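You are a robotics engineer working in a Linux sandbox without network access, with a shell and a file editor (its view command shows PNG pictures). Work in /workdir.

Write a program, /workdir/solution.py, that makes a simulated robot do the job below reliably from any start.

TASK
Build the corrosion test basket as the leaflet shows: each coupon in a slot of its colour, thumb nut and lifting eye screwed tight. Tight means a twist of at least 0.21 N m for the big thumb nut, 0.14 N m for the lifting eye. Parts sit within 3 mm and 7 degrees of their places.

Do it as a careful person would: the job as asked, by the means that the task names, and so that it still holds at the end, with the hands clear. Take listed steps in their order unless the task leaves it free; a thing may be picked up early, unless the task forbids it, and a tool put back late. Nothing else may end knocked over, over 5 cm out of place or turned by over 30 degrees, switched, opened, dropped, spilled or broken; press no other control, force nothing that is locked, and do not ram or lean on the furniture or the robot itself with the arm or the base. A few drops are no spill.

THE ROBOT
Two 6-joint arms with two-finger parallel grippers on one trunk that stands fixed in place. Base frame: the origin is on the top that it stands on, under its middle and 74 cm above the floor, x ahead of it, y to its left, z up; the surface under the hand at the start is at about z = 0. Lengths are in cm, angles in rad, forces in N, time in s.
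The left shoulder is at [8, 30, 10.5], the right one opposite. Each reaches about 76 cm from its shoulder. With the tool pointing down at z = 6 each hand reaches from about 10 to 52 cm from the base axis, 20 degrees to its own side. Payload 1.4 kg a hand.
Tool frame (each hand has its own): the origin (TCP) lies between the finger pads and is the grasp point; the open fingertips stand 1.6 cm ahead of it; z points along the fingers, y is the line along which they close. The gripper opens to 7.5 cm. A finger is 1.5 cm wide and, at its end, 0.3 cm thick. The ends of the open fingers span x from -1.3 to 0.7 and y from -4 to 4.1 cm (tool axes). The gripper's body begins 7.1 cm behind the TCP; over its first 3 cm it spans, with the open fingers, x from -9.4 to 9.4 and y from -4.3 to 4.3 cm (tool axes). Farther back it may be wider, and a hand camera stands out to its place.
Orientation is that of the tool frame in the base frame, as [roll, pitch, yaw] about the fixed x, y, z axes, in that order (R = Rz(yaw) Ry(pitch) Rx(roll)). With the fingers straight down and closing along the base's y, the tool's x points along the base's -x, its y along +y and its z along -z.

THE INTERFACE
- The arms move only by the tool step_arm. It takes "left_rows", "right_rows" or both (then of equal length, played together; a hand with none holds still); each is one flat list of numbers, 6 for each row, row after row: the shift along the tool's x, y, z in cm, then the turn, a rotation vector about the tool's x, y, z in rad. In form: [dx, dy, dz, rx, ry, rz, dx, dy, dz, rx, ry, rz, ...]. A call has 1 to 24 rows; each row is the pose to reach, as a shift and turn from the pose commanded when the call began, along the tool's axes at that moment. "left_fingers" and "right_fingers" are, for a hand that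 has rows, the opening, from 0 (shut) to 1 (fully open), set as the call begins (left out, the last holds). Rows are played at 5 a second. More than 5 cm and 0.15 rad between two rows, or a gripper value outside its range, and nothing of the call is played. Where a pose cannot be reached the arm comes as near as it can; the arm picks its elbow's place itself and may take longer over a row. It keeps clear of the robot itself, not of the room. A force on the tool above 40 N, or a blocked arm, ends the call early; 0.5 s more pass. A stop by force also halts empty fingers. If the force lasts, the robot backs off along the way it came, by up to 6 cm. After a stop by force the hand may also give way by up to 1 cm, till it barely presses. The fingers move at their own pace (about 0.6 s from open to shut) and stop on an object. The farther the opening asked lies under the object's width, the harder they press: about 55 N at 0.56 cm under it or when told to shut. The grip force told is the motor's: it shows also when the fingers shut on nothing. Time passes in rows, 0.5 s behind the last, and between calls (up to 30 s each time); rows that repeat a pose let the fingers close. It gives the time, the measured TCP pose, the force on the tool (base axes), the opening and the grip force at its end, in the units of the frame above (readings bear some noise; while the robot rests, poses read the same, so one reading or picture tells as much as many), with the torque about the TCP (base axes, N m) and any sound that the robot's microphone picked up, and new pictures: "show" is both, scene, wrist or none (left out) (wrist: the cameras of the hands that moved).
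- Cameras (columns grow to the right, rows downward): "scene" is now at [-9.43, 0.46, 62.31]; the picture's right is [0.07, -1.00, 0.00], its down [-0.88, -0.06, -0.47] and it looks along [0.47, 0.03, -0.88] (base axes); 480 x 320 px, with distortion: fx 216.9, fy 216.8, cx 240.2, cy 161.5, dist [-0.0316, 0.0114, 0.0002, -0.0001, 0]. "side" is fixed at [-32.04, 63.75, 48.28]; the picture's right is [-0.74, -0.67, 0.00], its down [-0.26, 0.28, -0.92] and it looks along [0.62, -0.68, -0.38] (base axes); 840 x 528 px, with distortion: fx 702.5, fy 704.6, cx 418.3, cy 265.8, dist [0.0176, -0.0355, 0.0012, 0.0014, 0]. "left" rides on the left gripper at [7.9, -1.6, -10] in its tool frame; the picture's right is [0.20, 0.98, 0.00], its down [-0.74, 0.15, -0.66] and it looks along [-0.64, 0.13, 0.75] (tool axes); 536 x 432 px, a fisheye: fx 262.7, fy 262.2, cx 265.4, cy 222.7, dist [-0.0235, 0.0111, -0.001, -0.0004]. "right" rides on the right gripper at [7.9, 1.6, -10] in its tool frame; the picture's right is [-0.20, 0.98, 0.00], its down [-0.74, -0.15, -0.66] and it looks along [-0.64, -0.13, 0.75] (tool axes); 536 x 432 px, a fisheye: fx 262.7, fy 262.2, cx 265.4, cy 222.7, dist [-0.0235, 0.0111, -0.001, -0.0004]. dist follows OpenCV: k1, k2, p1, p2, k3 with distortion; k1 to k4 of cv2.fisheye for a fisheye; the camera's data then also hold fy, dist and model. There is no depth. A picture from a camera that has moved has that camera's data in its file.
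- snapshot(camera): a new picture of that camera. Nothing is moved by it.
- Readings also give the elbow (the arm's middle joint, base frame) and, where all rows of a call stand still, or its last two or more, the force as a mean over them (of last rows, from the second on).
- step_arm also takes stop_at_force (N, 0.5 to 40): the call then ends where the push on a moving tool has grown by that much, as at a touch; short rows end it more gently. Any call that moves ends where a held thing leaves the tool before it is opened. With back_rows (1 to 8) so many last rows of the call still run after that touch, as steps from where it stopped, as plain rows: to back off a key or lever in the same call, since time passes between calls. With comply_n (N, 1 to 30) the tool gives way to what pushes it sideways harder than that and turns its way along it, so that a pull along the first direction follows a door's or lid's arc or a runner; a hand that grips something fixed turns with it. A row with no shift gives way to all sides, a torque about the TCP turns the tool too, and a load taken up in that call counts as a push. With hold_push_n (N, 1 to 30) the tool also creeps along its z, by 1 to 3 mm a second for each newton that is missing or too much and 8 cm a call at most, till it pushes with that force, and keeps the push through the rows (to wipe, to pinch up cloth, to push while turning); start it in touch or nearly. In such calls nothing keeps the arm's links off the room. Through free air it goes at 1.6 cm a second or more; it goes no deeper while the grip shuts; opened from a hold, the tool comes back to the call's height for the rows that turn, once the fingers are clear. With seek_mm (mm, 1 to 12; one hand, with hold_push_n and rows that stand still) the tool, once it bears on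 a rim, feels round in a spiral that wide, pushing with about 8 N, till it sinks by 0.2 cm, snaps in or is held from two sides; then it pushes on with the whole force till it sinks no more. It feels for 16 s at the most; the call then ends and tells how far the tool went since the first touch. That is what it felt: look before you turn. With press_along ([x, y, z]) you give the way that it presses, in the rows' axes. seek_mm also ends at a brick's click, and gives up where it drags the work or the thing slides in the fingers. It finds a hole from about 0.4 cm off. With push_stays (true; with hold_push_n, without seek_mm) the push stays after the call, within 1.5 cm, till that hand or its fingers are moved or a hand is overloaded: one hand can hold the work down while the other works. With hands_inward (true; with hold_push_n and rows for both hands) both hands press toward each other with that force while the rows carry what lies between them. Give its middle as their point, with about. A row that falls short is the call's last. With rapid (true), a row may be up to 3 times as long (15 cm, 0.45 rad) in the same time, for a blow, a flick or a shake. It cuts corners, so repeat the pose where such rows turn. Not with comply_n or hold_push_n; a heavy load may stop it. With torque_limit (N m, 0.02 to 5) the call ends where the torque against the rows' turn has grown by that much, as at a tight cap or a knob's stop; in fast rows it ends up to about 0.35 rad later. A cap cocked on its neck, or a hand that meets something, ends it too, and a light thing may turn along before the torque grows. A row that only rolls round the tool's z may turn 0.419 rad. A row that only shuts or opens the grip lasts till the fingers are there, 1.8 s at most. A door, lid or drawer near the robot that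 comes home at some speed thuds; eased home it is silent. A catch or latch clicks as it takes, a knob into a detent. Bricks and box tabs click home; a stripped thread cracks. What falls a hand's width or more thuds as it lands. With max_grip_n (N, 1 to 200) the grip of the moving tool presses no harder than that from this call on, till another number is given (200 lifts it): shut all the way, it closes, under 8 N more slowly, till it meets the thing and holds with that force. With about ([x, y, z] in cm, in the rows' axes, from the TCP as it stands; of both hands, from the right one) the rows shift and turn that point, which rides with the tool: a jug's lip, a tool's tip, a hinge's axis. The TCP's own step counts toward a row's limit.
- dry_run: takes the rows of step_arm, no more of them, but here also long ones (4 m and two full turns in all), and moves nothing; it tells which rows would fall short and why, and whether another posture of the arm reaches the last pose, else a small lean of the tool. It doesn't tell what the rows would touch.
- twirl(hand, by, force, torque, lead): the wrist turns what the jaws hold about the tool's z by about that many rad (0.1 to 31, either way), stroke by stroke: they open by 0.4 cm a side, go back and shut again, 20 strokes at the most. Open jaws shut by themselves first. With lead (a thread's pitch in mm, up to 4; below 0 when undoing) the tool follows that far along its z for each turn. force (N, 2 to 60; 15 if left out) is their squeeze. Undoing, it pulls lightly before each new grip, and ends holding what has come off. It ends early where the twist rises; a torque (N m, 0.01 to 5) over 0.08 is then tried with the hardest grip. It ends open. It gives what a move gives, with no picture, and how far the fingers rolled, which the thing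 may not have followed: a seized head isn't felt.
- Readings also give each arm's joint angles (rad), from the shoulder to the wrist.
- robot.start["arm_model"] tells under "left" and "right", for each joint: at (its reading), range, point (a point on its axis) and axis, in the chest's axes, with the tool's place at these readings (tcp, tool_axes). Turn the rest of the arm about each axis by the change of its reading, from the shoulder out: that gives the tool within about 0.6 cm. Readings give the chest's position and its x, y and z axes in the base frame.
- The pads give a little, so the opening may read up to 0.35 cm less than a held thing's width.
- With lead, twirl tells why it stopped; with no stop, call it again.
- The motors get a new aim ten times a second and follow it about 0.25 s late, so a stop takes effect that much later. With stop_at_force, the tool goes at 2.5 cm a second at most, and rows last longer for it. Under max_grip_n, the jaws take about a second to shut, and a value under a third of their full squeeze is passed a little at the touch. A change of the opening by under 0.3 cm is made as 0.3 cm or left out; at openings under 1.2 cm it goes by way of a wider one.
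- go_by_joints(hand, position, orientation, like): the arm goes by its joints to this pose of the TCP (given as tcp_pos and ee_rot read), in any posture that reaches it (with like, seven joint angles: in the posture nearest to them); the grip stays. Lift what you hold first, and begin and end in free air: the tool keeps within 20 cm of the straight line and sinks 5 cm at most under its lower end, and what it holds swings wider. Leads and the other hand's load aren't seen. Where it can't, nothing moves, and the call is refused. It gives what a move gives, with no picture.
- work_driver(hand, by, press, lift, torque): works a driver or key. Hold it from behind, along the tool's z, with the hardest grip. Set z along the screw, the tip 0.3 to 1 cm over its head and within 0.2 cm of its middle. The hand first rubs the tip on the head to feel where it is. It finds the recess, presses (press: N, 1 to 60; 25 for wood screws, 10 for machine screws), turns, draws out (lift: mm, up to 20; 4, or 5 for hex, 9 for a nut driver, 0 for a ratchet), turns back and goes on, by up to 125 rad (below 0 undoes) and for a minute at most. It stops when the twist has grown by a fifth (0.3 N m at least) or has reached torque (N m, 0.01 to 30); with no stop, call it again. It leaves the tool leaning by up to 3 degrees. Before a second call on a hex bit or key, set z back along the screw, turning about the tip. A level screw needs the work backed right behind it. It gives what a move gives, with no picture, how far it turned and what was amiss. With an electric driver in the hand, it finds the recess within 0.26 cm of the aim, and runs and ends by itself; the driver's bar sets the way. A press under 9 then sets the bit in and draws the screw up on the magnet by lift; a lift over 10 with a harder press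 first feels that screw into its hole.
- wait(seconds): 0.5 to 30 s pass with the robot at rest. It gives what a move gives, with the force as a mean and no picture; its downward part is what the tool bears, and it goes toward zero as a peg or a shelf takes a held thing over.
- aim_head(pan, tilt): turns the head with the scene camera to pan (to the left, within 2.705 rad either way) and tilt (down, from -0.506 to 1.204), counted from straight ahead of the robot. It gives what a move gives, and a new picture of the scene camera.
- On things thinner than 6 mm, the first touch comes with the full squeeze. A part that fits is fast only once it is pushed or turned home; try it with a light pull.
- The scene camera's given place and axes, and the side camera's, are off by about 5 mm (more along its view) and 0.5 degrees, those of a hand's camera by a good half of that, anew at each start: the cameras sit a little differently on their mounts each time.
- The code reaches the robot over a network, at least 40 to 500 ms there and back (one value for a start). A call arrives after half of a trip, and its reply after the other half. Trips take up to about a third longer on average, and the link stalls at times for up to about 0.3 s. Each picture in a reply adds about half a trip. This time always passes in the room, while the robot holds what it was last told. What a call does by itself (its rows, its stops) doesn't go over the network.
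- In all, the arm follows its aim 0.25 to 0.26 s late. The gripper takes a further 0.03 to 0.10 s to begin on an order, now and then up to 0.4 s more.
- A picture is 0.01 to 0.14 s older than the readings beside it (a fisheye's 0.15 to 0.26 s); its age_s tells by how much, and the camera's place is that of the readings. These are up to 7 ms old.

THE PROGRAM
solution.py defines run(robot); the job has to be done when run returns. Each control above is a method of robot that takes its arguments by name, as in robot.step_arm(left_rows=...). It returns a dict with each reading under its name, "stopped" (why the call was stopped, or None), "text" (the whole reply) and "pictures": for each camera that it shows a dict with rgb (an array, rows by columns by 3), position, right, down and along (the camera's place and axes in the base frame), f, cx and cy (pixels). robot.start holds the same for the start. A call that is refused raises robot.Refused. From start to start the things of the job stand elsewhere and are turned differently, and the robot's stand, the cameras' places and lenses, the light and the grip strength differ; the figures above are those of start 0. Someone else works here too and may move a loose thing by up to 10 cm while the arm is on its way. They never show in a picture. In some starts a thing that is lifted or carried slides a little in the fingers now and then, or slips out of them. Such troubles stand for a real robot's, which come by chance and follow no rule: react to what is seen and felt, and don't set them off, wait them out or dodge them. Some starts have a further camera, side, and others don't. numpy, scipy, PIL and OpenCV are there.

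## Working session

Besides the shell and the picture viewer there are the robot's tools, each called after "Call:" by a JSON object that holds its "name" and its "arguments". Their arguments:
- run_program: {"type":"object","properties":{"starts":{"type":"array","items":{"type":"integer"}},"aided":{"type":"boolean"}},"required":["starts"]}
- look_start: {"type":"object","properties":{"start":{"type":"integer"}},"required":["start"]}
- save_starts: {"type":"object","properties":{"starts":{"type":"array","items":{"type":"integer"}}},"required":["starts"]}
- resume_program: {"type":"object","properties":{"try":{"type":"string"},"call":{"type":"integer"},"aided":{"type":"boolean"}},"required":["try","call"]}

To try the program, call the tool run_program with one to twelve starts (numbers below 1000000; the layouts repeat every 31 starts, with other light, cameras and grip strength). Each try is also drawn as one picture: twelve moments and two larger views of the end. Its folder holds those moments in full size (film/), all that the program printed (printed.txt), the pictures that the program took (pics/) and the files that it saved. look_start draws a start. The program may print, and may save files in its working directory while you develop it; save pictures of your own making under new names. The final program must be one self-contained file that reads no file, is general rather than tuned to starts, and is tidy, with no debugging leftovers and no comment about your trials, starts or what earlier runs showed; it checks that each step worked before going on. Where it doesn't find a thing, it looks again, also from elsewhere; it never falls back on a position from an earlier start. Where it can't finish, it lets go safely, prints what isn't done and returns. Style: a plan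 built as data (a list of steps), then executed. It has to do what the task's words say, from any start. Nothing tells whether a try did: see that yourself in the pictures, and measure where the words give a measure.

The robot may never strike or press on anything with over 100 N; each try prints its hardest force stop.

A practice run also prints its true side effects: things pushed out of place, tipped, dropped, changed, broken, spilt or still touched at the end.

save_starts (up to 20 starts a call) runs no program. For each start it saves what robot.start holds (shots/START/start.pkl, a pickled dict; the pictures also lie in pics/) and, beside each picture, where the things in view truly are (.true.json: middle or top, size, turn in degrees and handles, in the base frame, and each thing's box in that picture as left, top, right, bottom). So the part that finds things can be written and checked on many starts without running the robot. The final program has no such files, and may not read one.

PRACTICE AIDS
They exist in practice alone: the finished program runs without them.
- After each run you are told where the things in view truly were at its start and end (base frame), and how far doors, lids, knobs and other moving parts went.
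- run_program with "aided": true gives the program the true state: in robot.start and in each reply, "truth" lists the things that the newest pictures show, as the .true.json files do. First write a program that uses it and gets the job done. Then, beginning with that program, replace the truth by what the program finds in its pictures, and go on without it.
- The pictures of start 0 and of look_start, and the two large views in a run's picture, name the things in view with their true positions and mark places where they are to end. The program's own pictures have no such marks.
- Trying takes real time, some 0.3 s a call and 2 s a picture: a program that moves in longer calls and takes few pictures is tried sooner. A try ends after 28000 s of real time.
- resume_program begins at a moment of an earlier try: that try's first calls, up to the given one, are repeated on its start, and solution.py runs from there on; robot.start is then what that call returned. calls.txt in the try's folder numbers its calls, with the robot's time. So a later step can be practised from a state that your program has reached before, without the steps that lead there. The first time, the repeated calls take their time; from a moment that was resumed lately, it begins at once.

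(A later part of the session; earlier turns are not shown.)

```bash
cd /workdir; cat src/f_arm.py src/g_bench.py
```

```text
# ---------------------------------------------------------------- calibration and motion

class Trouble(Exception):
    """A step did not work out."""


class Calibration:
    """A Kalman filter over both arms' errors and the places of the large things that their cameras see.

    An arm has six joint offsets, three joint compliances and six errors of its camera's mount."""

    ARM_SPREAD = np.r_[[1.5 * DEG] * 6, 0.1 * DEG, 0.15 * DEG, 0.6 * DEG, 0.16, 0.16, 0.32, [0.004] * 3]
    ARM_MEAN = np.r_[[0] * 6, 0.08 * DEG, 0.1 * DEG, 0.7 * DEG, [0] * 6]
    PLAY = np.diag(np.square([0.09, 0.09, 0.07, 0.003, 0.003, 0.003]))
    LANDMARKS = ("foot", "carrier", "keeper", "rack")

    def __init__(self):
        self.slots = {"left": np.arange(15), "right": np.arange(15, 30)}
        self.slots.update({name: 30 + 3 * i + np.arange(3) for i, name in enumerate(self.LANDMARKS)})
        self.state = np.r_[self.ARM_MEAN, self.ARM_MEAN, np.zeros(12)]
        self.covariance = np.diag(np.r_[self.ARM_SPREAD, self.ARM_SPREAD, np.ones(12)] ** 2)

    def joint_errors(self, side, q, state=None):
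        x = (self.state if state is None else state)[self.slots[side]]
        return x[:6] + (x[6:9] * gravity_torques(q)) @ np.eye(6)[1:4]

    def mount_error(self, side, state=None):
        x = (self.state if state is None else state)[self.slots[side]]
        return pose(x[9:12], x[12:])

    def landmark(self, name, state=None):
        x, y, yaw = (self.state if state is None else state)[self.slots[name]]
        return at(x, y, 0, yaw)

    def put(self, name, T, spread=(1.0, 1.0, 0.3)):
        """Starts afresh with a landmark that is new or has moved."""
        slot = self.slots[name]
        self.state[slot] = T[0, 3], T[1, 3], yaw_of(T)
        self.covariance[slot, :] = self.covariance[:, slot] = 0
        self.covariance[slot, slot] = np.square(spread)

    def jacobian(self, predict, slots):
        back, J = inv(predict(self.state)), np.zeros((6, len(self.state)))
        for i in slots:
            J[:, i] = twist(back @ predict(self.state + 1e-5 * (np.arange(len(self.state)) == i))) / 1e-5
        return J

    def update(self, predict, slots, seen, information, noise, gate=60.0):
        """Takes in that the pose predict(state) was seen; False, and no change, where the two cannot agree."""
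        noise = np.linalg.inv(information + 1e-3 * np.eye(6)) + noise
        before = self.state
        for _ in range(2):
            J = self.jacobian(predict, slots)
            surprise = twist(inv(predict(self.state)) @ seen) + J @ (self.state - before)
            expected = J @ self.covariance @ J.T + noise
            gain = self.covariance @ J.T @ np.linalg.inv(expected)
            self.state = before + gain @ surprise
        if surprise @ np.linalg.solve(expected, surprise) > gate:
            self.state = before
            return False
        self.covariance = self.covariance - gain @ expected @ gain.T
        return True


class Arm:
    """One arm. Poses given to it and told by it are true ones: the calibration is applied here."""

    FRICTION = np.array([5, 9, 10, 10, 9, 6]) * 1e-3
    DITHER = np.array([5, 10, -12, 12, 10, 8]) * 1e-3
    STIFFNESS = np.array([80, 80, 80, 10, 10, 10])
    OPEN = 7.5

    def __init__(self, robot, side, calibration):
        self.robot, self.side, self.calibration = robot, side, calibration
        self.take_in(robot.start)
        self.mount = inv(forward(side, self.read)) @ View(robot.start["pictures"][side]).pose
        self.aim, self.aim_known = self.read, False
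        self.droop, self.load, self.parked = np.zeros(6), 0.0, False

    def take_in(self, reply):
        T = np.eye(4)
        T[:3, :3] = Rotation.from_euler("xyz", reply[self.side + "_ee_rot"]).as_matrix()
        T[:3, 3] = reply[self.side + "_tcp_pos"]
        self.read = inverse(self.side, T)
        self.gap = reply[self.side + "_finger_gap"]
        self.force = np.array(reply[self.side + "_ft_force"])
        self.torque = np.array(reply[self.side + "_wrist_torque"])

    @property
    def joints(self):
        return self.read + self.calibration.joint_errors(self.side, self.read)

    @property
    def pose(self):
        return forward(self.side, self.joints)

    def camera(self, state=None):
        q = self.read + self.calibration.joint_errors(self.side, self.read, state)
        return forward(self.side, q) @ self.mount @ self.calibration.mount_error(self.side, state)

    def look(self):
        view = View(self.robot.snapshot(camera=self.side)["pictures"][self.side])
        view.pose = self.camera()
        return view

    def reading_for(self, q):
        return q - self.calibration.joint_errors(self.side, q)

    def slack(self, T):
        """How far the joints stay inside their limits at tool pose T (or a stack); below zero where it is out of reach."""
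        q = self.reading_for(inverse(self.side, T))
        return np.minimum(q - JOINT_LOW, JOINT_HIGH - q).min(-1)

    def solve(self, T):
        if self.slack(T) < -0.02:
            raise Trouble(f"the {self.side} arm cannot reach a pose")
        return inverse(self.side, T)

    def play(self, commands, opening=None, **options):
        """Sends joint commands as rows, with more rows between where a step would be too long."""
        rows, last = [], self.aim
        for q in np.clip(commands, JOINT_LOW + 0.002, JOINT_HIGH - 0.002):
            step = twist(inv(forward(self.side, last)) @ forward(self.side, q))
            count = int(max(norm(step[:3]) / 4.5, norm(step[3:]) / (0.4 if options.get("rapid") else 0.135))) + 1
            rows += [last + (q - last) * (i + 1) / count for i in range(count)]
            last = q
        if opening is not None:
            options[self.side + "_fingers"] = float(np.clip(opening / self.OPEN, 0, 1))
        for first in range(0, len(rows), 24):
            chunk, back = rows[first:first + 24], inv(forward(self.side, self.aim))
            flat = [float(x) for T in forward(self.side, chunk) for x in twist(back @ T)]
            reply = self.robot.step_arm(**{self.side + "_rows": flat}, **options)
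            self.take_in(reply)
            self.aim = chunk[-1]
            if reply["stopped"]:
                self.aim, self.aim_known = self.read, False
                raise Trouble(f"the {self.side} arm was stopped: {reply['stopped']}")

    def command_for(self, path):
        """The joint commands under which the arm, with what it carries, rests at these true joint angles."""
        path = np.atleast_2d(path)
        heights = forward(self.side, (path[:, None] + 1e-4 * np.eye(7, 6)).reshape(-1, 6))[:, 2, 3].reshape(-1, 7)
        sag = self.load * (heights[:, :6] - heights[:, 6:]) / 1e-4 / 100 / self.STIFFNESS
        return self.reading_for(path) + sag + self.droop

    def follow(self, path, **options):
        """Goes through true joint angles, leading each joint by what its friction holds back."""
        wanted = self.command_for(path)
        led = wanted + self.FRICTION * np.clip(np.diff(np.r_[[self.joints], path], axis=0) / 0.001, -1, 1)
        self.play(np.r_[led, led[-1:], wanted[-1:]], **options)

    def straight(self, T, start=None, pace=1.5, **options):
        """Moves the tool along a straight line, pace cm a row."""
        start = self.pose if start is None else start
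        step = twist(inv(start) @ T)
        count = int(max(norm(step[:3]) / pace, norm(step[3:]) / (0.05 * pace))) + 1
        self.follow([self.solve(between(start, T, (i + 1) / count)) for i in range(count)], **options)

    def miss(self, T, point):
        """How far a point that rides with the tool is from where tool pose T would have it."""
        return apply(self.pose, point) - apply(T, point)

    def settle(self, T, point=AXIS, within=0.12, tries=2):
        """Shakes the joints out of their friction, ever less, until the point is where tool pose T has it."""
        wanted = self.solve(T)
        for attempt in range(tries + (not self.aim_known)):
            askew = norm(twist(inv(T) @ self.pose)[3:])
            if self.aim_known and norm(self.miss(T, point) * [1, 1, 0.5]) < within and askew < 0.2 * within:
                return
            shakes = [size * (-1) ** i * self.DITHER for i, size in enumerate(np.linspace(2.4, 0.6, 7))] + [0]
            self.play([self.command_for(wanted)[0] + shake for shake in shakes])
            if self.aim_known:
                self.droop = np.clip(self.droop + 0.6 * (wanted - self.joints), -0.04, 0.04)
            else:
                self.aim, self.aim_known, self.droop = self.read, True, np.zeros(6)

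    def twisting(self):
        """The clockwise torque that the hand exerts: the mean of the reading and of what the roll joint's lag tells."""
        return (self.torque[2] + (self.read[5] - self.aim[5] - self.FRICTION[5]) * self.STIFFNESS[5]) / 2

    def fingers(self, opening, force=200, rows=3):
        self.play([self.aim] * rows, opening, max_grip_n=force)


# ---------------------------------------------------------------- what is on the bench

RACK_SEATS = {
    **{f"coupon {i + 1}": ("coupon", at(4.2 * i - 10.5, 3.0, 0.4, PI / 2)) for i in range(6)},
    **{f"guard rod {i + 1}": ("guard", at(2.1 + 4.2 * i, -3.2, 0.4)) for i in range(3)},
    "washer": ("washer", at(-10.5, -3.2, 2.8)),
}
# The bench top, the robot's mast and the arms' bases.
FIXTURES = [(*cylinder(200, -5, 0), 0), (*cylinder(5.4, 0, 5.5), 0), (*cylinder(4.4, 0, 12), 0),
            (*cylinder(3.2, 0, 60, -1.0), 0)] + [(*cylinder(5.0, 0, 15, x, y), 0) for x, y, _ in SHOULDERS.values()]
CLUTTER_HEIGHT = 17.0
PARKED = np.array([1.5, 0.0, 1.35, 1.3, 0, 0])
JOINT_LEVERS = np.array([45, 45, 40, 25, 20, 14])


class Bench:
    """The arms, the things as last seen, and ways to move among them."""

    def __init__(self, robot):
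        self.robot = robot
        self.calibration = Calibration()
        self.arms = {side: Arm(robot, side, self.calibration) for side in SHOULDERS}
        self.things = {}
        self.clutter = np.full(MAP.shape[:2], 99.0)
        self.random = np.random.default_rng(0)

    def add(self, name, T, posture=None):
        """Notes a thing that rests on the bench, roughly at the place T."""
        thing = self.things.setdefault(name, Thing(name, name, T))
        thing.posture = thing.posture if posture is None else posture
        thing.local, thing.bearer, thing.sighted = T @ thing.posture, None, False
        if name in Calibration.LANDMARKS:
            self.calibration.put(name, T)
        if name == "rack" and "washer" not in self.things:
            self.things.update({part: Thing(part, kind, seat, thing) for part, (kind, seat) in RACK_SEATS.items()})
        return thing

    def borne_by(self, bearer):
        return [thing for thing in self.things.values() if thing.bearer is bearer]

    def family(self, thing):
        return [thing] + [member for child in self.borne_by(thing) for member in self.family(child)]

    def load_of(self, arm):
        return [member for held in self.borne_by(arm) for member in self.family(held)]

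    def obstacles(self, but=()):
        standing = [thing for thing in self.things.values() if thing not in but and thing.root.bearer is None]
        return np.array(FIXTURES + [row for thing in standing for row in thing.blocks()])

    def balls(self, arm, gap):
        """The hand and what it holds as balls in the tool's axes."""
        balls = [hand_balls(arm.side, gap)]
        for thing in self.load_of(arm):
            own = thing.balls()
            balls.append(np.c_[apply(inv(arm.pose) @ thing.pose, own[:, :3]), own[:, 3]])
        return np.concatenate(balls)

    def room(self, poses, balls, blocks):
        """For each pose, how far each ball stays from the blocks and the clutter."""
        points = balls[:, :3] @ np.swapaxes(poses[:, :3, :3], 1, 2) + poses[:, None, :3, 3]
        low, high = points.min((0, 1)) - 5, points.max((0, 1)) + 5
        size = blocks[:, 2:5].sum(1)[:, None]
        near = ((blocks[:, :2] + size > low[:2]) & (blocks[:, :2] - size < high[:2])).all(1) & (blocks[:, 6] > low[2])
        free = np.hypot(self.clutter[cells_of(points)], np.maximum(points[..., 2] - CLUTTER_HEIGHT, 0))
        if near.any():
            free = np.minimum(free, distances(points.astype(np.float32), blocks[near].astype(np.float32)).min(2))
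        return free - balls[:, 3]

    def route(self, arm, goal, gap, margin):
        """Joint angles to pass on the way to the tool pose goal: straight there, or by way of places higher up."""
        balls, blocks = self.balls(arm, gap), self.obstacles()
        first, last = arm.joints, arm.solve(goal)
        ends = forward(arm.side, [first, last])
        room = self.room(ends, balls, blocks)

        def free(a, b):
            count = int(norm((b - a) * JOINT_LEVERS) / 1.0) + 2
            poses = forward(arm.side, np.linspace(a, b, count))
            away = np.linalg.norm(poses[:, None, :3, 3] - ends[:, :3, 3], axis=2)
            needed = np.minimum(margin, (np.minimum(room, 1.0).min(1) - 0.2 + 0.2 * away).min(1))
            return all((self.room(poses[i::4], balls, blocks).min(1) >= needed[i::4]).all() for i in range(min(4, count)))

        def above(T, q, rise):
            for lean in (0, 10, 20, 30, 45, 60):
                raised = moved(T, rise * UP)
                raised[:3, :3] = pose(rotvec=polar(lean * DEG, q[0] - PI / 2))[:3, :3] @ T[:3, :3]
                if arm.slack(raised) > 0.05:
                    return [inverse(arm.side, raised)]
            return []

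        def anywhere(q):
            turn = q[0] + self.random.normal(0, 0.3)
            place = SHOULDERS[arm.side] + polar(self.random.uniform(18, 42), turn, self.random.uniform(4, 20))
            T = tool(place, turn + self.random.uniform(-1, 1), self.random.uniform(0.3, 0.9))
            return [inverse(arm.side, T)] if arm.slack(T) > 0.05 else []

        if free(first, last):
            return [last]
        outs, ins = [first], [last]
        for rise in (2, 4, 7, 11, 16, 22) + (None,) * 60:
            for near, far, T in ((outs, ins, ends[0]), (ins, outs, ends[1])):
                for q in above(T, near[0], rise) if rise else anywhere(near[0]):
                    parent = next((way for way in near if free(way[-6:], q)), None)
                    if parent is None:
                        continue
                    near.append(np.r_[parent, q])
                    for other in far:
                        if free(q, other[-6:]):
                            a, b = (near[-1], other) if near is outs else (other, near[-1])
                            return list(a.reshape(-1, 6)[1:]) + list(b.reshape(-1, 6)[::-1])
        raise Trouble(f"the {arm.side} arm finds no free way")

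    def go(self, arm, goal, opening=None, margin=2.2):
        """Brings the tool to the pose goal, clear of everything, with the other arm out of the way."""
        for other in self.arms.values():
            if other is not arm:
                self.park(other)
        self.travel(arm, goal, opening, margin)

    def travel(self, arm, goal, opening, margin):
        path, last = [], arm.joints
        for q in self.route(arm, goal, max(arm.gap, opening or 0), margin):
            count = int(norm((q - last) * JOINT_LEVERS) / (3.0 if arm.load > 8 else 5.5)) + 2
            path += list(last + np.outer(0.5 - 0.5 * np.cos(np.arange(1, count + 1) * PI / count), q - last))
            last = q
        arm.parked = False
        arm.follow(np.array(path), opening=opening)

    def approach(self, arm, goal):
        """A short move, in a straight line if nothing is in the way."""
        start = arm.pose
        poses = np.array([between(start, goal, share) for share in np.linspace(0, 1, 12)])
        if arm.slack(poses).min() > 0 and self.room(poses, self.balls(arm, arm.gap), self.obstacles()).min() > 0.1:
            if norm(goal[:3, 3] - start[:3, 3]) > 1.5:
                arm.straight(goal)
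        else:
            self.travel(arm, goal, None, 1.0)

    def withdraw(self, arm, T, rise):
        """Takes the open fingers off what they held at the tool pose T: upward, or backward where there is more room."""
        balls, blocks, options = self.balls(arm, arm.gap), self.obstacles(), []
        for way in (UP, UP - T[:3, 2], -T[:3, 2], -T[:3, 2] * [1, 1, 0] + 0.01 * UP):
            poses = np.array([moved(T, way / norm(way) * far) for far in np.linspace(0.3, rise, 8)])
            poses = poses[np.cumprod(arm.slack(poses) > 0) > 0]
            if len(poses):
                room = self.room(poses, balls, blocks).min(1)
                options.append((min(room.min(), 0.25) * 10 + min(room[-1], 1.0) + len(poses) / 8 - 0.05 * len(options), poses[-1]))
        if options:
            arm.straight(max(options, key=lambda option: option[0])[1], T, pace=0.8)

    def park(self, arm):
        if not arm.parked:
            self.travel(arm, forward(arm.side, PARKED * [1 if arm.side == "left" else -1, 1, 1, 1, 1, 1]), None, 3.0)
            arm.parked = True
```

```bash
cd /workdir; cat src/h_plan.py src/i_sight.py
```

```text
# ---------------------------------------------------------------- choosing grips

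PAD = np.array([0.05, 0.0, 1.1])
YAWS = np.arange(24) * 15 * DEG


class Handle:
    """The ways to hold a kind of part: one for each lean and yaw of the tool, with the pads on the part's axis.

    tip is the height of the fingertips on the part; keyed parts are held at these yaws only;
    a part looks the same when turned by symmetry steps of yaw."""

    def __init__(self, kind, tip, width, weight, symmetry=1, keyed=range(24), leans=range(-30, 51, 10)):
        self.width, self.weight, self.symmetry = width, weight, symmetry
        self.squeeze = 60 if weight > 1.5 else 35
        self.hover = KINDS[kind][1][-1][-1] - tip + 1.2
        sink = lambda lean: 0 if kind == "eye" else 0.45 * np.cos(lean) + 0.62 * abs(np.sin(lean))
        self.holds = np.array([[tool((tip + sink(lean)) * UP, yaw, lean) @ pose(-PAD) for yaw in YAWS]
                               for lean in np.array(leans) * DEG])
        balls = hand_balls("left", width + 1.8)
        points = balls[:, :3] @ np.swapaxes(self.holds[..., :3, :3], -1, -2) + self.holds[..., None, :3, 3]
        room = distances(points, np.array(Thing(kind, kind, np.eye(4)).blocks())).min(-1) - balls[:, 3]
        self.usable = (room / needed_room(balls)).min(-1) > 0.7
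        self.usable[:, [i for i in range(24) if i not in keyed]] = False

    def fits(self, gap):
        """Whether fingers that have shut to this gap hold the part."""
        return gap > 0.06 and abs(gap - self.width + 0.08) < 0.35


def needed_room(balls):
    """The fingertips may come closer to things than the rest of the hand."""
    return 0.12 + 0.07 * np.linalg.norm(balls[:, :3] - PAD, axis=1) * (balls[:, 2] < 0.5)


HANDLES = {
    "foot": Handle("foot", 10.5, 0.8, 12.3, 24),
    "carrier": Handle("carrier", 2.05, 2.4, 3.3, 24, leans=(-25, -20, -15, 0, 15, 30, 45)),
    "sleeve": Handle("sleeve", 2.3, 1.8, 0.0),
    "coupon": Handle("coupon", 5.4, 0.3, 0.3, 12, (0, 12), range(-30, 51, 5)),
    "guard": Handle("guard", 5.6, 1.0, 0.4),
    "keeper": Handle("keeper", 1.05, 2.4, 1.0, 8),
    "washer": Handle("washer", -0.2, 2.5, 0.0),
    "nut": Handle("nut", 0.25, 3.2, 0.4),
    "eye": Handle("eye", EYE_RING, 3.1, 0.4, 1, (6, 18), (80, 85, 90, 100, 110)),
}
# The eye is moved about on the bench, and screwed, by its collar.
MOVING_HANDLES = {**HANDLES, "eye": Handle("eye", 0.9, 2.1, 0.4, 1, (6, 18), (*range(-140, -59, 10), *range(60, 131, 10), 140, 145))}
TURNING_HANDLES = {**HANDLES, "eye": Handle("eye", 0.8, 2.1, 0.4, 1, (0, 12), range(-10, 21, 5))}
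STROKE_GAP = 5.2


class Grip:
    """An arm, a handle, one of its holds (the tool's pose in the part's axes), and where the part is to be put."""

    def __init__(self, merit, arm=None, handle=None, hold=None, goal=None):
        self.merit, self.arm, self.handle, self.hold, self.goal = merit, arm, handle, hold, goal


class Planner:
    """Finds the arm and the grip that suit a part both where it is and where it is to go."""

    def __init__(self, bench):
        self.bench = bench

    def rate(self, arm, thing, handle, T, rise, wanted, spare):
        """The merit of each wanted hold on the thing at pose T, reached from rise cm above; 0 where it will not do."""
        tools, merits = T @ handle.holds[wanted], np.zeros(wanted.shape)
        slack = np.minimum(arm.slack(tools), arm.slack(moved(tools, rise * UP)))
        merit, reached = np.zeros(len(tools)), slack > 0.04
        if reached.any():
            balls = hand_balls(arm.side, handle.width + spare)
            room = self.bench.room(tools[reached], balls, self.bench.obstacles(self.bench.family(thing)))
            ratio = room / needed_room(balls)
            tips, rest = ratio[:, balls[:, 2] > 0.5].min(1), ratio[:, balls[:, 2] <= 0.5].min(1)
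            lean = np.arccos(-tools[reached, 2, 2])
            ease = np.minimum(slack[reached] / 0.2, 1) + np.minimum(rest / 2, 1) + 0.6 - 0.5 * lean
            merit[reached] = np.maximum(ease, 0) * np.clip((rest - 0.4) / 0.5, 0, 1) ** 2 * (tips > 0.3)
        merits[wanted] = merit
        return merits

    def at_rest(self, arm, thing, T, wanted=True, handles=HANDLES):
        handle = handles[thing.kind]
        return self.rate(arm, thing, handle, T, 3.0 if tilt_of(T) > 0.3 else handle.hover, handle.usable & wanted, 1.8)

    def at_goal(self, arm, thing, goal, rise):
        """Merits at the goal, by the tool's lean and its yaw in the goal's axes."""
        handle = HANDLES[thing.kind]
        wanted = np.any([np.roll(handle.usable, i, 1) for i in range(0, 24, handle.symmetry)], 0)
        return self.rate(arm, thing, handle, goal, rise, wanted, 0.9)

    def pair(self, arm, thing, T, places, goal):
        """The arm's best grip on the thing at pose T, given the merits of its holds at the goal."""
        handle, picks = HANDLES[thing.kind], self.at_rest(arm, thing, T, places.any(1)[:, None])
        shifts = np.arange(0, 24, handle.symmetry)
        turned_places = np.array([np.roll(places, -shift, 1) for shift in shifts])
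        least = np.minimum(picks, turned_places)
        merit = (least > 0) * (0.7 * least + 0.15 * (picks + turned_places))
        k, lean, yaw = np.unravel_index(merit.argmax(), merit.shape)
        return Grip(merit[k, lean, yaw], arm, handle, handle.holds[lean, yaw], goal @ at(0, 0, 0, YAWS[shifts[k]]))

    def direct(self, thing, goal, rise):
        """The best grip for taking the thing straight to the goal, and the best merit at the goal alone."""
        grips, best_place = [], 0.0
        for arm in self.bench.arms.values():
            places = self.at_goal(arm, thing, goal, rise)
            grips.append(self.pair(arm, thing, thing.pose, places, goal))
            best_place = max(best_place, places.max())
        return max(grips, key=lambda grip: grip.merit), best_place

    def free_places(self, radius, but):
        """Places between the arms where a thing of this radius can stand, and the room around it there."""
        places = np.array([(x, y, 0.5) for x in np.arange(12, 42, 1.5) for y in np.arange(-24, 24.1, 1.5)])
        blocks = self.bench.obstacles(but)[1:]
        blocks[:, 5] = 0
        room = np.minimum(distances(places, blocks).min(1), self.bench.clutter[cells_of(places)] - 2) - radius
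        return places[room > 1.2, :2], room[room > 1.2]

    def detour(self, thing, goal, rise):
        """The best grip for putting the thing down somewhere from where it can go straight to the goal."""
        handle, arms = MOVING_HANDLES[thing.kind], list(self.bench.arms.values())
        picks = {arm: self.at_rest(arm, thing, thing.pose, True, MOVING_HANDLES) for arm in arms}
        places = {arm: self.at_goal(arm, thing, goal, rise) for arm in arms}
        spots, room = self.free_places(max(thing.shape[0][4], 2.5), self.bench.family(thing))
        reach = np.array([np.linalg.norm(spots - shoulder[:2], axis=1) for shoulder in SHOULDERS.values()])
        order = np.argsort(np.maximum(reach.max(0), 38) - 2 * np.minimum(room, 6))
        best, tried = Grip(0.0), []
        for spot in spots[order]:
            if len(tried) == 12 or best.merit > 1.8:
                break
            if all(norm(spot - other) > 5 for other in tried):
                tried.append(spot)
                for T in (at(*spot, 0, yaw) @ thing.posture for yaw in YAWS[::2]):
                    onward = max(self.pair(arm, thing, T, places[arm], goal).merit for arm in arms)
                    for arm in arms if onward > best.merit else ():
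                        there = self.at_rest(arm, thing, T, picks[arm] > 0, MOVING_HANDLES)
                        merits = np.minimum(np.minimum(picks[arm], there), onward)
                        if merits.max() > best.merit:
                            best = Grip(merits.max(), arm, handle, handle.holds.reshape(-1, 4, 4)[merits.argmax()], T)
        return best

    def stroke(self, thing, T):
        """The best arm and hold for half turns of a part at T; the hold is the one in the middle of the stroke."""
        handle, grips = TURNING_HANDLES[thing.kind], []
        for arm in self.bench.arms.values():
            wanted = np.tile(handle.usable.any(1)[:, None], 24)
            merits = self.rate(arm, thing, handle, T, 0.0, wanted, STROKE_GAP - handle.width)
            merits = np.min([np.roll(merits, shift, 1) for shift in range(-6, 7)], 0)
            grips.append(Grip(merits.max(), arm, handle, handle.holds.reshape(-1, 4, 4)[merits.argmax()], T))
        return max(grips, key=lambda grip: grip.merit)

    def viewpoints(self, thing, arms):
        """Arms and tool poses for a clear look at a thing, the best first and each well apart from the others."""
        bench, target, options = self.bench, thing.middle, []
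        solids = [solid for other in bench.things.values() if other.root is not thing.root for solid in other.solids(other.pose)]
        back = {"rack": 17, "foot": 15, "carrier": 11, "keeper": 11}.get(thing.kind, 8) + 4 * (not thing.sighted)
        for arm in arms:
            heading = np.arctan2(*(target - SHOULDERS[arm.side])[1::-1])
            choices = np.array([(yaw, lean) for yaw in range(-90, 91, 15) for lean in range(0, 61, 10)]) * DEG
            tools = np.array([tool(target, heading + yaw, lean) @ at(0, 0, -back) for yaw, lean in choices])
            slack = arm.slack(tools)
            room = bench.room(tools, bench.balls(arm, Arm.OPEN), bench.obstacles()).min(1)
            merit = (np.minimum(slack / 0.3, 1) + np.minimum(room / 4, 1) - 0.2 * np.abs(choices[:, 0])
                     - np.abs(choices[:, 1] - 0.35) - 0.02 * norm(target - SHOULDERS[arm.side]) - 0.6 * arm.parked)
            options += [(merit[i], arm, tools[i]) for i in np.flatnonzero((slack > 0.08) & (room > 2.3))
                        if not hidden((tools[i] @ arm.mount)[:3, 3], target[None], solids, 1.0)[0]]
        chosen = []
        for _, arm, T in sorted(options, key=lambda option: -option[0]):
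            if all(norm((T @ arm.mount - S @ other.mount)[:3, 3]) > 9 for other, S in chosen):
                chosen.append((arm, T))
        return chosen

    def aiming_poses(self, arm, thing, entry):
        """Tool poses near the part's entry from which the camera sees past what the hand holds, the best first."""
        bench, options = self.bench, []
        asides = (7.5, 10.5, 13.5) if thing.shape[0][4] > 3 else (0.5, 2.5, 5.5)
        shifts = [polar(aside, yaw, rise) for aside in asides for yaw in YAWS[::2] for rise in (1.6, 3.0)]
        tools = np.array([moved(entry, shift) @ inv(thing.local) for shift in shifts])
        room = bench.room(tools, bench.balls(arm, arm.gap), bench.obstacles()).min(1)
        marks = [polar(5.6, yaw, 2.0) for yaw in YAWS[::2]] + [z * UP for z in (6, 9, 12, 14.5)]
        marks = np.r_[apply(bench.things["foot"].pose, marks), [entry[:3, 3]] * 4]
        for T, shift, slack, free in zip(tools, shifts, arm.slack(tools), room):
            if slack > 0.03 and free > 0.3:
                camera = T @ arm.mount
                solids = [solid_at(T, solid) for solid in hand_solids(arm.gap)] + thing.solids(T @ thing.local)
                ahead = apply(inv(camera), marks)
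                clear = ~hidden(camera[:3, 3], marks, solids, 0.2) & (np.hypot(*ahead.T[:2]) < 1.1 * ahead[:, 2])
                options.append((5 * min(clear.mean(), 0.75) + min(slack / 0.2, 1) + min(free, 1) - 0.13 * norm(shift), T))
        chosen = []
        for _, T in sorted(options, key=lambda option: -option[0]):
            if all(norm((T - other)[:3, 3]) > 3 for other in chosen):
                chosen.append(T)
        return chosen

    def rehearse(self, steps, station, limit):
        """The cost of the steps with the foot at this station; gives up at the limit."""
        things, cost = self.bench.things, 0.0
        before = [(thing, thing.local, thing.bearer) for thing in things.values()]
        things["foot"].local = station
        for step in steps:
            if cost >= limit:
                break
            thing = things[step.part]
            goal = things[step.on].pose @ step.seat
            if step.action == "screw":
                merit = self.stroke(thing, goal).merit
            else:
                grip, at_goal = self.direct(thing, goal, step.depth + 0.8)
                merit = grip.merit
                if merit < 0.45 * at_goal and thing.bearer is None:
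                    at_rest = max(self.at_rest(arm, thing, thing.pose, True, MOVING_HANDLES).max()
                                  for arm in self.bench.arms.values())
                    merit = max(merit, 0.45 * min(at_rest, at_goal))
                thing.local, thing.bearer = step.seat, things[step.on]
            cost += (2.6 - merit) ** 2 if merit else 50
        for thing, local, bearer in before:
            thing.local, thing.bearer = local, bearer
        return cost

    def station(self, steps):
        """Where to build: a grip that moves the foot there, or None where it stands well as it is."""
        foot = self.bench.things["foot"]
        spots, room = self.free_places(6.0, [foot])
        left, right = (np.linalg.norm(spots - shoulder[:2], axis=1) for shoulder in SHOULDERS.values())
        awkward = (np.maximum(left - 35, 0) + np.maximum(right - 32, 0) + np.maximum(26 - np.minimum(left, right), 0)
                   + np.maximum(18 - spots[:, 0], 0) + np.maximum(3 - room, 0))
        best, least, tried = None, self.rehearse(steps, foot.pose, np.inf) - 1.0, []
        for spot in spots[np.argsort(awkward)]:
            if len(tried) >= (5 if least < 5.5 else 14):
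                break
            if all(norm(spot - other) > 3.5 for other in tried):
                tried.append(spot)
                options = []
                for station in (at(*spot, 0, yaw_of(foot.pose) + yaw) for yaw in YAWS[::2]):
                    grip = self.direct(foot, station, 5.5)[0]
                    if grip.merit:
                        options.append((0.3 * (2.6 - grip.merit) ** 2 + self.rehearse(steps[:1], station, np.inf), grip))
                for _, grip in sorted(options, key=lambda option: option[0])[:2]:
                    cost = 0.3 * (2.6 - grip.merit) ** 2 + self.rehearse(steps, grip.goal, least)
                    if cost < least:
                        best, least = grip, cost
        return best, least




# ---------------------------------------------------------------- seeing

HEAD_AIMS = [(0.0, 1.1), (0.35, 1.0), (-0.35, 1.0), (0.0, 0.8)]


class Eyes:
    """Finds things in the pictures and keeps the bench's notes up to date."""

    def __init__(self, bench):
        self.bench = bench

    def scene(self):
        survey = Survey(View(self.bench.robot.snapshot(camera="scene")["pictures"]["scene"]))
        survey.explain(FIXTURES[1:3])
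        return survey

    def screens(self, arm, but):
        """The solids that may hide something from the arm's camera."""
        others = [thing for thing in self.bench.things.values() if thing not in but]
        return [solid_at(arm.pose, solid) for solid in hand_solids(arm.gap)] \
            + [solid for thing in others for solid in thing.solids(thing.pose)]

    @staticmethod
    def model(frame, shown, members=()):
        """The edges of the shown things in the axes of frame; each of the members may hide them."""
        poses = {thing: inv(frame) @ thing.pose for thing in [*shown, *members]}
        solids = {thing: thing.solids(poses[thing]) for thing in members}

        def edges(eye):
            rows = []
            for thing in shown:
                own = placed(poses[thing], thing.edges(apply(inv(poses[thing]), eye)))
                others = [solid for other in members if other is not thing for solid in solids[other]]
                rows.append(own[~hidden(eye, own[:, :3] + 0.12 * UP, others, 0.08)])
            return np.concatenate(rows)
        return edges

    def find_mount(self, arm, view):
        """Finds the camera's place on the hand from the outline of the open fingers."""
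        calibration, edges = self.bench.calibration, finger_edges(arm.gap)
        predict = lambda state: inv(arm.mount @ calibration.mount_error(arm.side, state))
        found = fit(view, lambda eye: edges, view.pose @ predict(None), [0.3] * 3 + [0.004] * 3, (), (9, 7, 5, 3, 2, 1.5, 1.5))
        noise = np.diag(np.square([0.02, 0.01, 0.03, 0.003, 0.003, 0.003]))
        return found.share > 0.7 and calibration.update(predict, calibration.slots[arm.side][9:],
                                                        inv(view.pose) @ found.pose, found.information, noise)

    def spread(self, arm, T, slots=(), landmark=None):
        """How far something at T, or a landmark, may seem to lie off, by what the calibration does not know."""
        calibration = self.bench.calibration
        predict = lambda state: inv(arm.camera(state)) @ (calibration.landmark(landmark, state) if landmark else T)
        J = calibration.jacobian(predict, np.r_[calibration.slots[arm.side], slots].astype(int))
        return np.sqrt(np.diag(J @ calibration.covariance @ J.T + 4 * calibration.PLAY))

    def sight(self, arm, view, thing, in_passing=False):
        """Fits a landmark with what it bears, and lets the calibration learn from it."""
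        calibration, name, family = self.bench.calibration, thing.name, self.bench.family(thing)
        shown = [member for member in family if name == "rack" or member.kind in Calibration.LANDMARKS]
        model, screens = self.model(thing.pose, shown, family), self.screens(arm, family)
        spread = self.spread(arm, None, calibration.slots[name], name)
        heights = (0.0,) if spread[2] < 0.3 else np.arange(-2, 3) * spread[2]
        guesses, span = [calibration.landmark(name) @ at(0, 0, z) for z in heights], max(2.5 * spread[:2].max(), 0.8)
        if in_passing and len(visible_edges(view, model, guesses[0], screens)) < 60:
            return False
        loose, step = np.maximum(spread, [0.5, 0.5, 0, 0, 0, 0.05]), max(0.12, span / 18)
        reaches = (3, 2, 1.5, 1.5) if spread[3:].max() < 0.012 else (8, 6, 5, 4, 3, 2, 1.5, 1.5)
        if not thing.sighted and name == "rack":
            guesses = [guess @ at(0, 0, 0, yaw * DEG + half) for guess in guesses for yaw in (-4, 0, 4) for half in (0, PI)]
        elif not thing.sighted:
            def round_edges(eye):
                edges = model(eye)
                return edges[np.abs(np.linalg.norm(edges[:, :2], axis=1) - 3.5) > 2.05]
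            rough = fit(view, round_edges, search(view, round_edges, guesses, span, step, screens), loose, screens, reaches)
            guesses, span = [rough.pose @ at(0, 0, 0, yaw) for yaw in np.arange(0, 360, 2.5) * DEG], 0.0
        found = fit(view, model, search(view, model, guesses, span, step, screens), loose, screens, reaches)
        if found.share < (0.75 if in_passing else 0.6) or found.count < 30 or (not thing.sighted and found.information[5, 5] < 1e4):
            return False
        seen = inv(view.pose) @ found.pose
        learn = lambda: calibration.update(lambda state: inv(arm.camera(state)) @ calibration.landmark(name, state),
                                           np.r_[calibration.slots[arm.side], calibration.slots[name]],
                                           seen, found.information / (4 if in_passing else 1), calibration.PLAY)
        if not (thing.sighted and learn()):
            if in_passing:
                return False
            calibration.put(name, found.pose, (2.0, 2.0, 0.3))
            if not learn():
                return False
        for landmark in self.bench.borne_by(None):
            if landmark.name in Calibration.LANDMARKS:
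                landmark.local = calibration.landmark(landmark.name)
        view.pose = arm.camera()
        if not in_passing:
            thing.local, thing.sighted = view.pose @ seen, True
        return True

    def look(self, arm, but):
        """A picture of the arm's camera; the calibration learns from the landmarks that it shows besides this thing."""
        view = arm.look()
        for thing in self.bench.borne_by(None):
            if thing.name in Calibration.LANDMARKS and thing.sighted and thing is not but.root \
                    and norm(thing.middle - view.pose[:3, 3]) < 38:
                self.sight(arm, view, thing, in_passing=True)
        return view

    def spot(self, arm, view, thing):
        """Fits a small part on the bench."""
        frame, screens, lying = thing.pose @ inv(thing.posture), self.screens(arm, [thing]), thing.lying
        model, frame = self.model(frame, [thing]), at(*frame[:2, 3], 0, yaw_of(frame))
        height = self.spread(arm, frame)[2]
        yaws = np.arange(0, 360, 12) * DEG if lying and not thing.sighted else (0.0,)
        guess = search(view, model, [frame @ at(0, 0, 0, yaw) for yaw in yaws], 2.0 if thing.sighted else 3.5, 0.15, screens)
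        found = fit(view, model, guess, [1, 1, height, 0.005, 0.005, 0.2 if lying else 0.01], screens)
        if found.share < 0.55 or found.count < 15:
            return False
        thing.local, thing.sighted = at(*found.pose[:3, 3], yaw_of(found.pose)) @ thing.posture, True
        return True

    def variants(self, frame, thing):
        """The thing's edges as they are lit on the bench, and, less to be trusted, against any background."""
        lit = self.model(frame, [thing])
        return (lit, 0.0), (lambda eye: np.maximum(lit(eye), [-np.inf] * 9 + [1]), 0.1)

    def refine(self, arm, view, thing):
        """Whether a part is seen where it is to sit on another."""
        screens, spread = self.screens(arm, [thing]), [0.08, 0.08, 0.1, 0.02, 0.02, 0.05]
        yaws, least = (np.array([0, 15, -15, 30, 45]) * DEG, 0.35) if thing.kind == "eye" else ((0.0,), 0.48)
        for yaw in yaws:
            for model, doubt in self.variants(thing.pose, thing):
                found = fit(view, model, thing.pose @ at(0, 0, 0, yaw), spread, screens, (3, 2, 1.5, 1.5))
                if found.share - doubt > least and found.count >= 8:
                    return True
        return False

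    def in_hand(self, arm, view, thing):
        """Fits a held part, which may have slid or swivelled between the fingers."""
        frame, screens = arm.pose @ pose(PAD), self.screens(arm, [thing])
        swivelled, options = [frame @ pose(rotvec=(0, angle * DEG, 0)) for angle in range(-15, 16, 3)], []
        for model, handicap in self.variants(frame, thing):
            slid = search(view, model, swivelled, 0.9, 0.1, screens, frame[:3, [0, 2]].T)
            for guess, doubt in ((frame, handicap), (slid, handicap + 0.12)):
                found = fit(view, model, guess, [0.15, 0.05, 0.08, 0.01, 0.025, 0.015], screens, (4, 3, 2, 1.5, 1.5))
                options.append((found.share * (found.count >= 8) - doubt, found.pose))
        share, T = max(options, key=lambda option: option[0])
        if share > 0.4:
            thing.local = inv(arm.pose) @ T @ inv(frame) @ thing.pose
        return share > 0.4

    def see(self, arm, view, thing):
        """Fits a thing wherever it is noted to be; False if it is not there."""
        if thing.bearer is arm:
            return self.in_hand(arm, view, thing)
        if thing.bearer is not None:
            return self.see(arm, view, thing.root) and self.refine(arm, view, thing)
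        return self.sight(arm, view, thing) if thing.name in Calibration.LANDMARKS else self.spot(arm, view, thing)

    def tints(self, arm, view, thing):
        """Redness and greenness of the carrier's six slot marks or of the rack's six coupons; NaN for one out of sight."""
        if thing.kind == "carrier":
            marks = [(x, y, 1.82) for x in np.linspace(2.9, 4.3, 5) for y in (-0.56, 0.56)]
            patches = [(thing, apply(thing.pose @ at(0, 0, 0, i * PI / 3), marks)) for i in range(6)]
        else:
            face = [(x, 0, z) for x in (-0.5, 0, 0.5) for z in np.linspace(3.5, 6.5, 5)]
            patches = [(part, apply(part.pose, face)) for part in self.bench.borne_by(thing) if part.kind == "coupon"]
        tints = np.full((6, 2), np.nan)
        for i, (part, points) in enumerate(patches):
            uv = view.project(points)
            clear = view.inside(uv) & ~hidden(view.pose[:3, 3], points, self.screens(arm, [part]), 0.1)
            if clear.sum() >= 3:
                red, green, blue = np.log(np.maximum(np.median(view.sample(uv[clear]), 0), 0) + 4)
                tints[i] = red - blue, green - blue
        return tints
```

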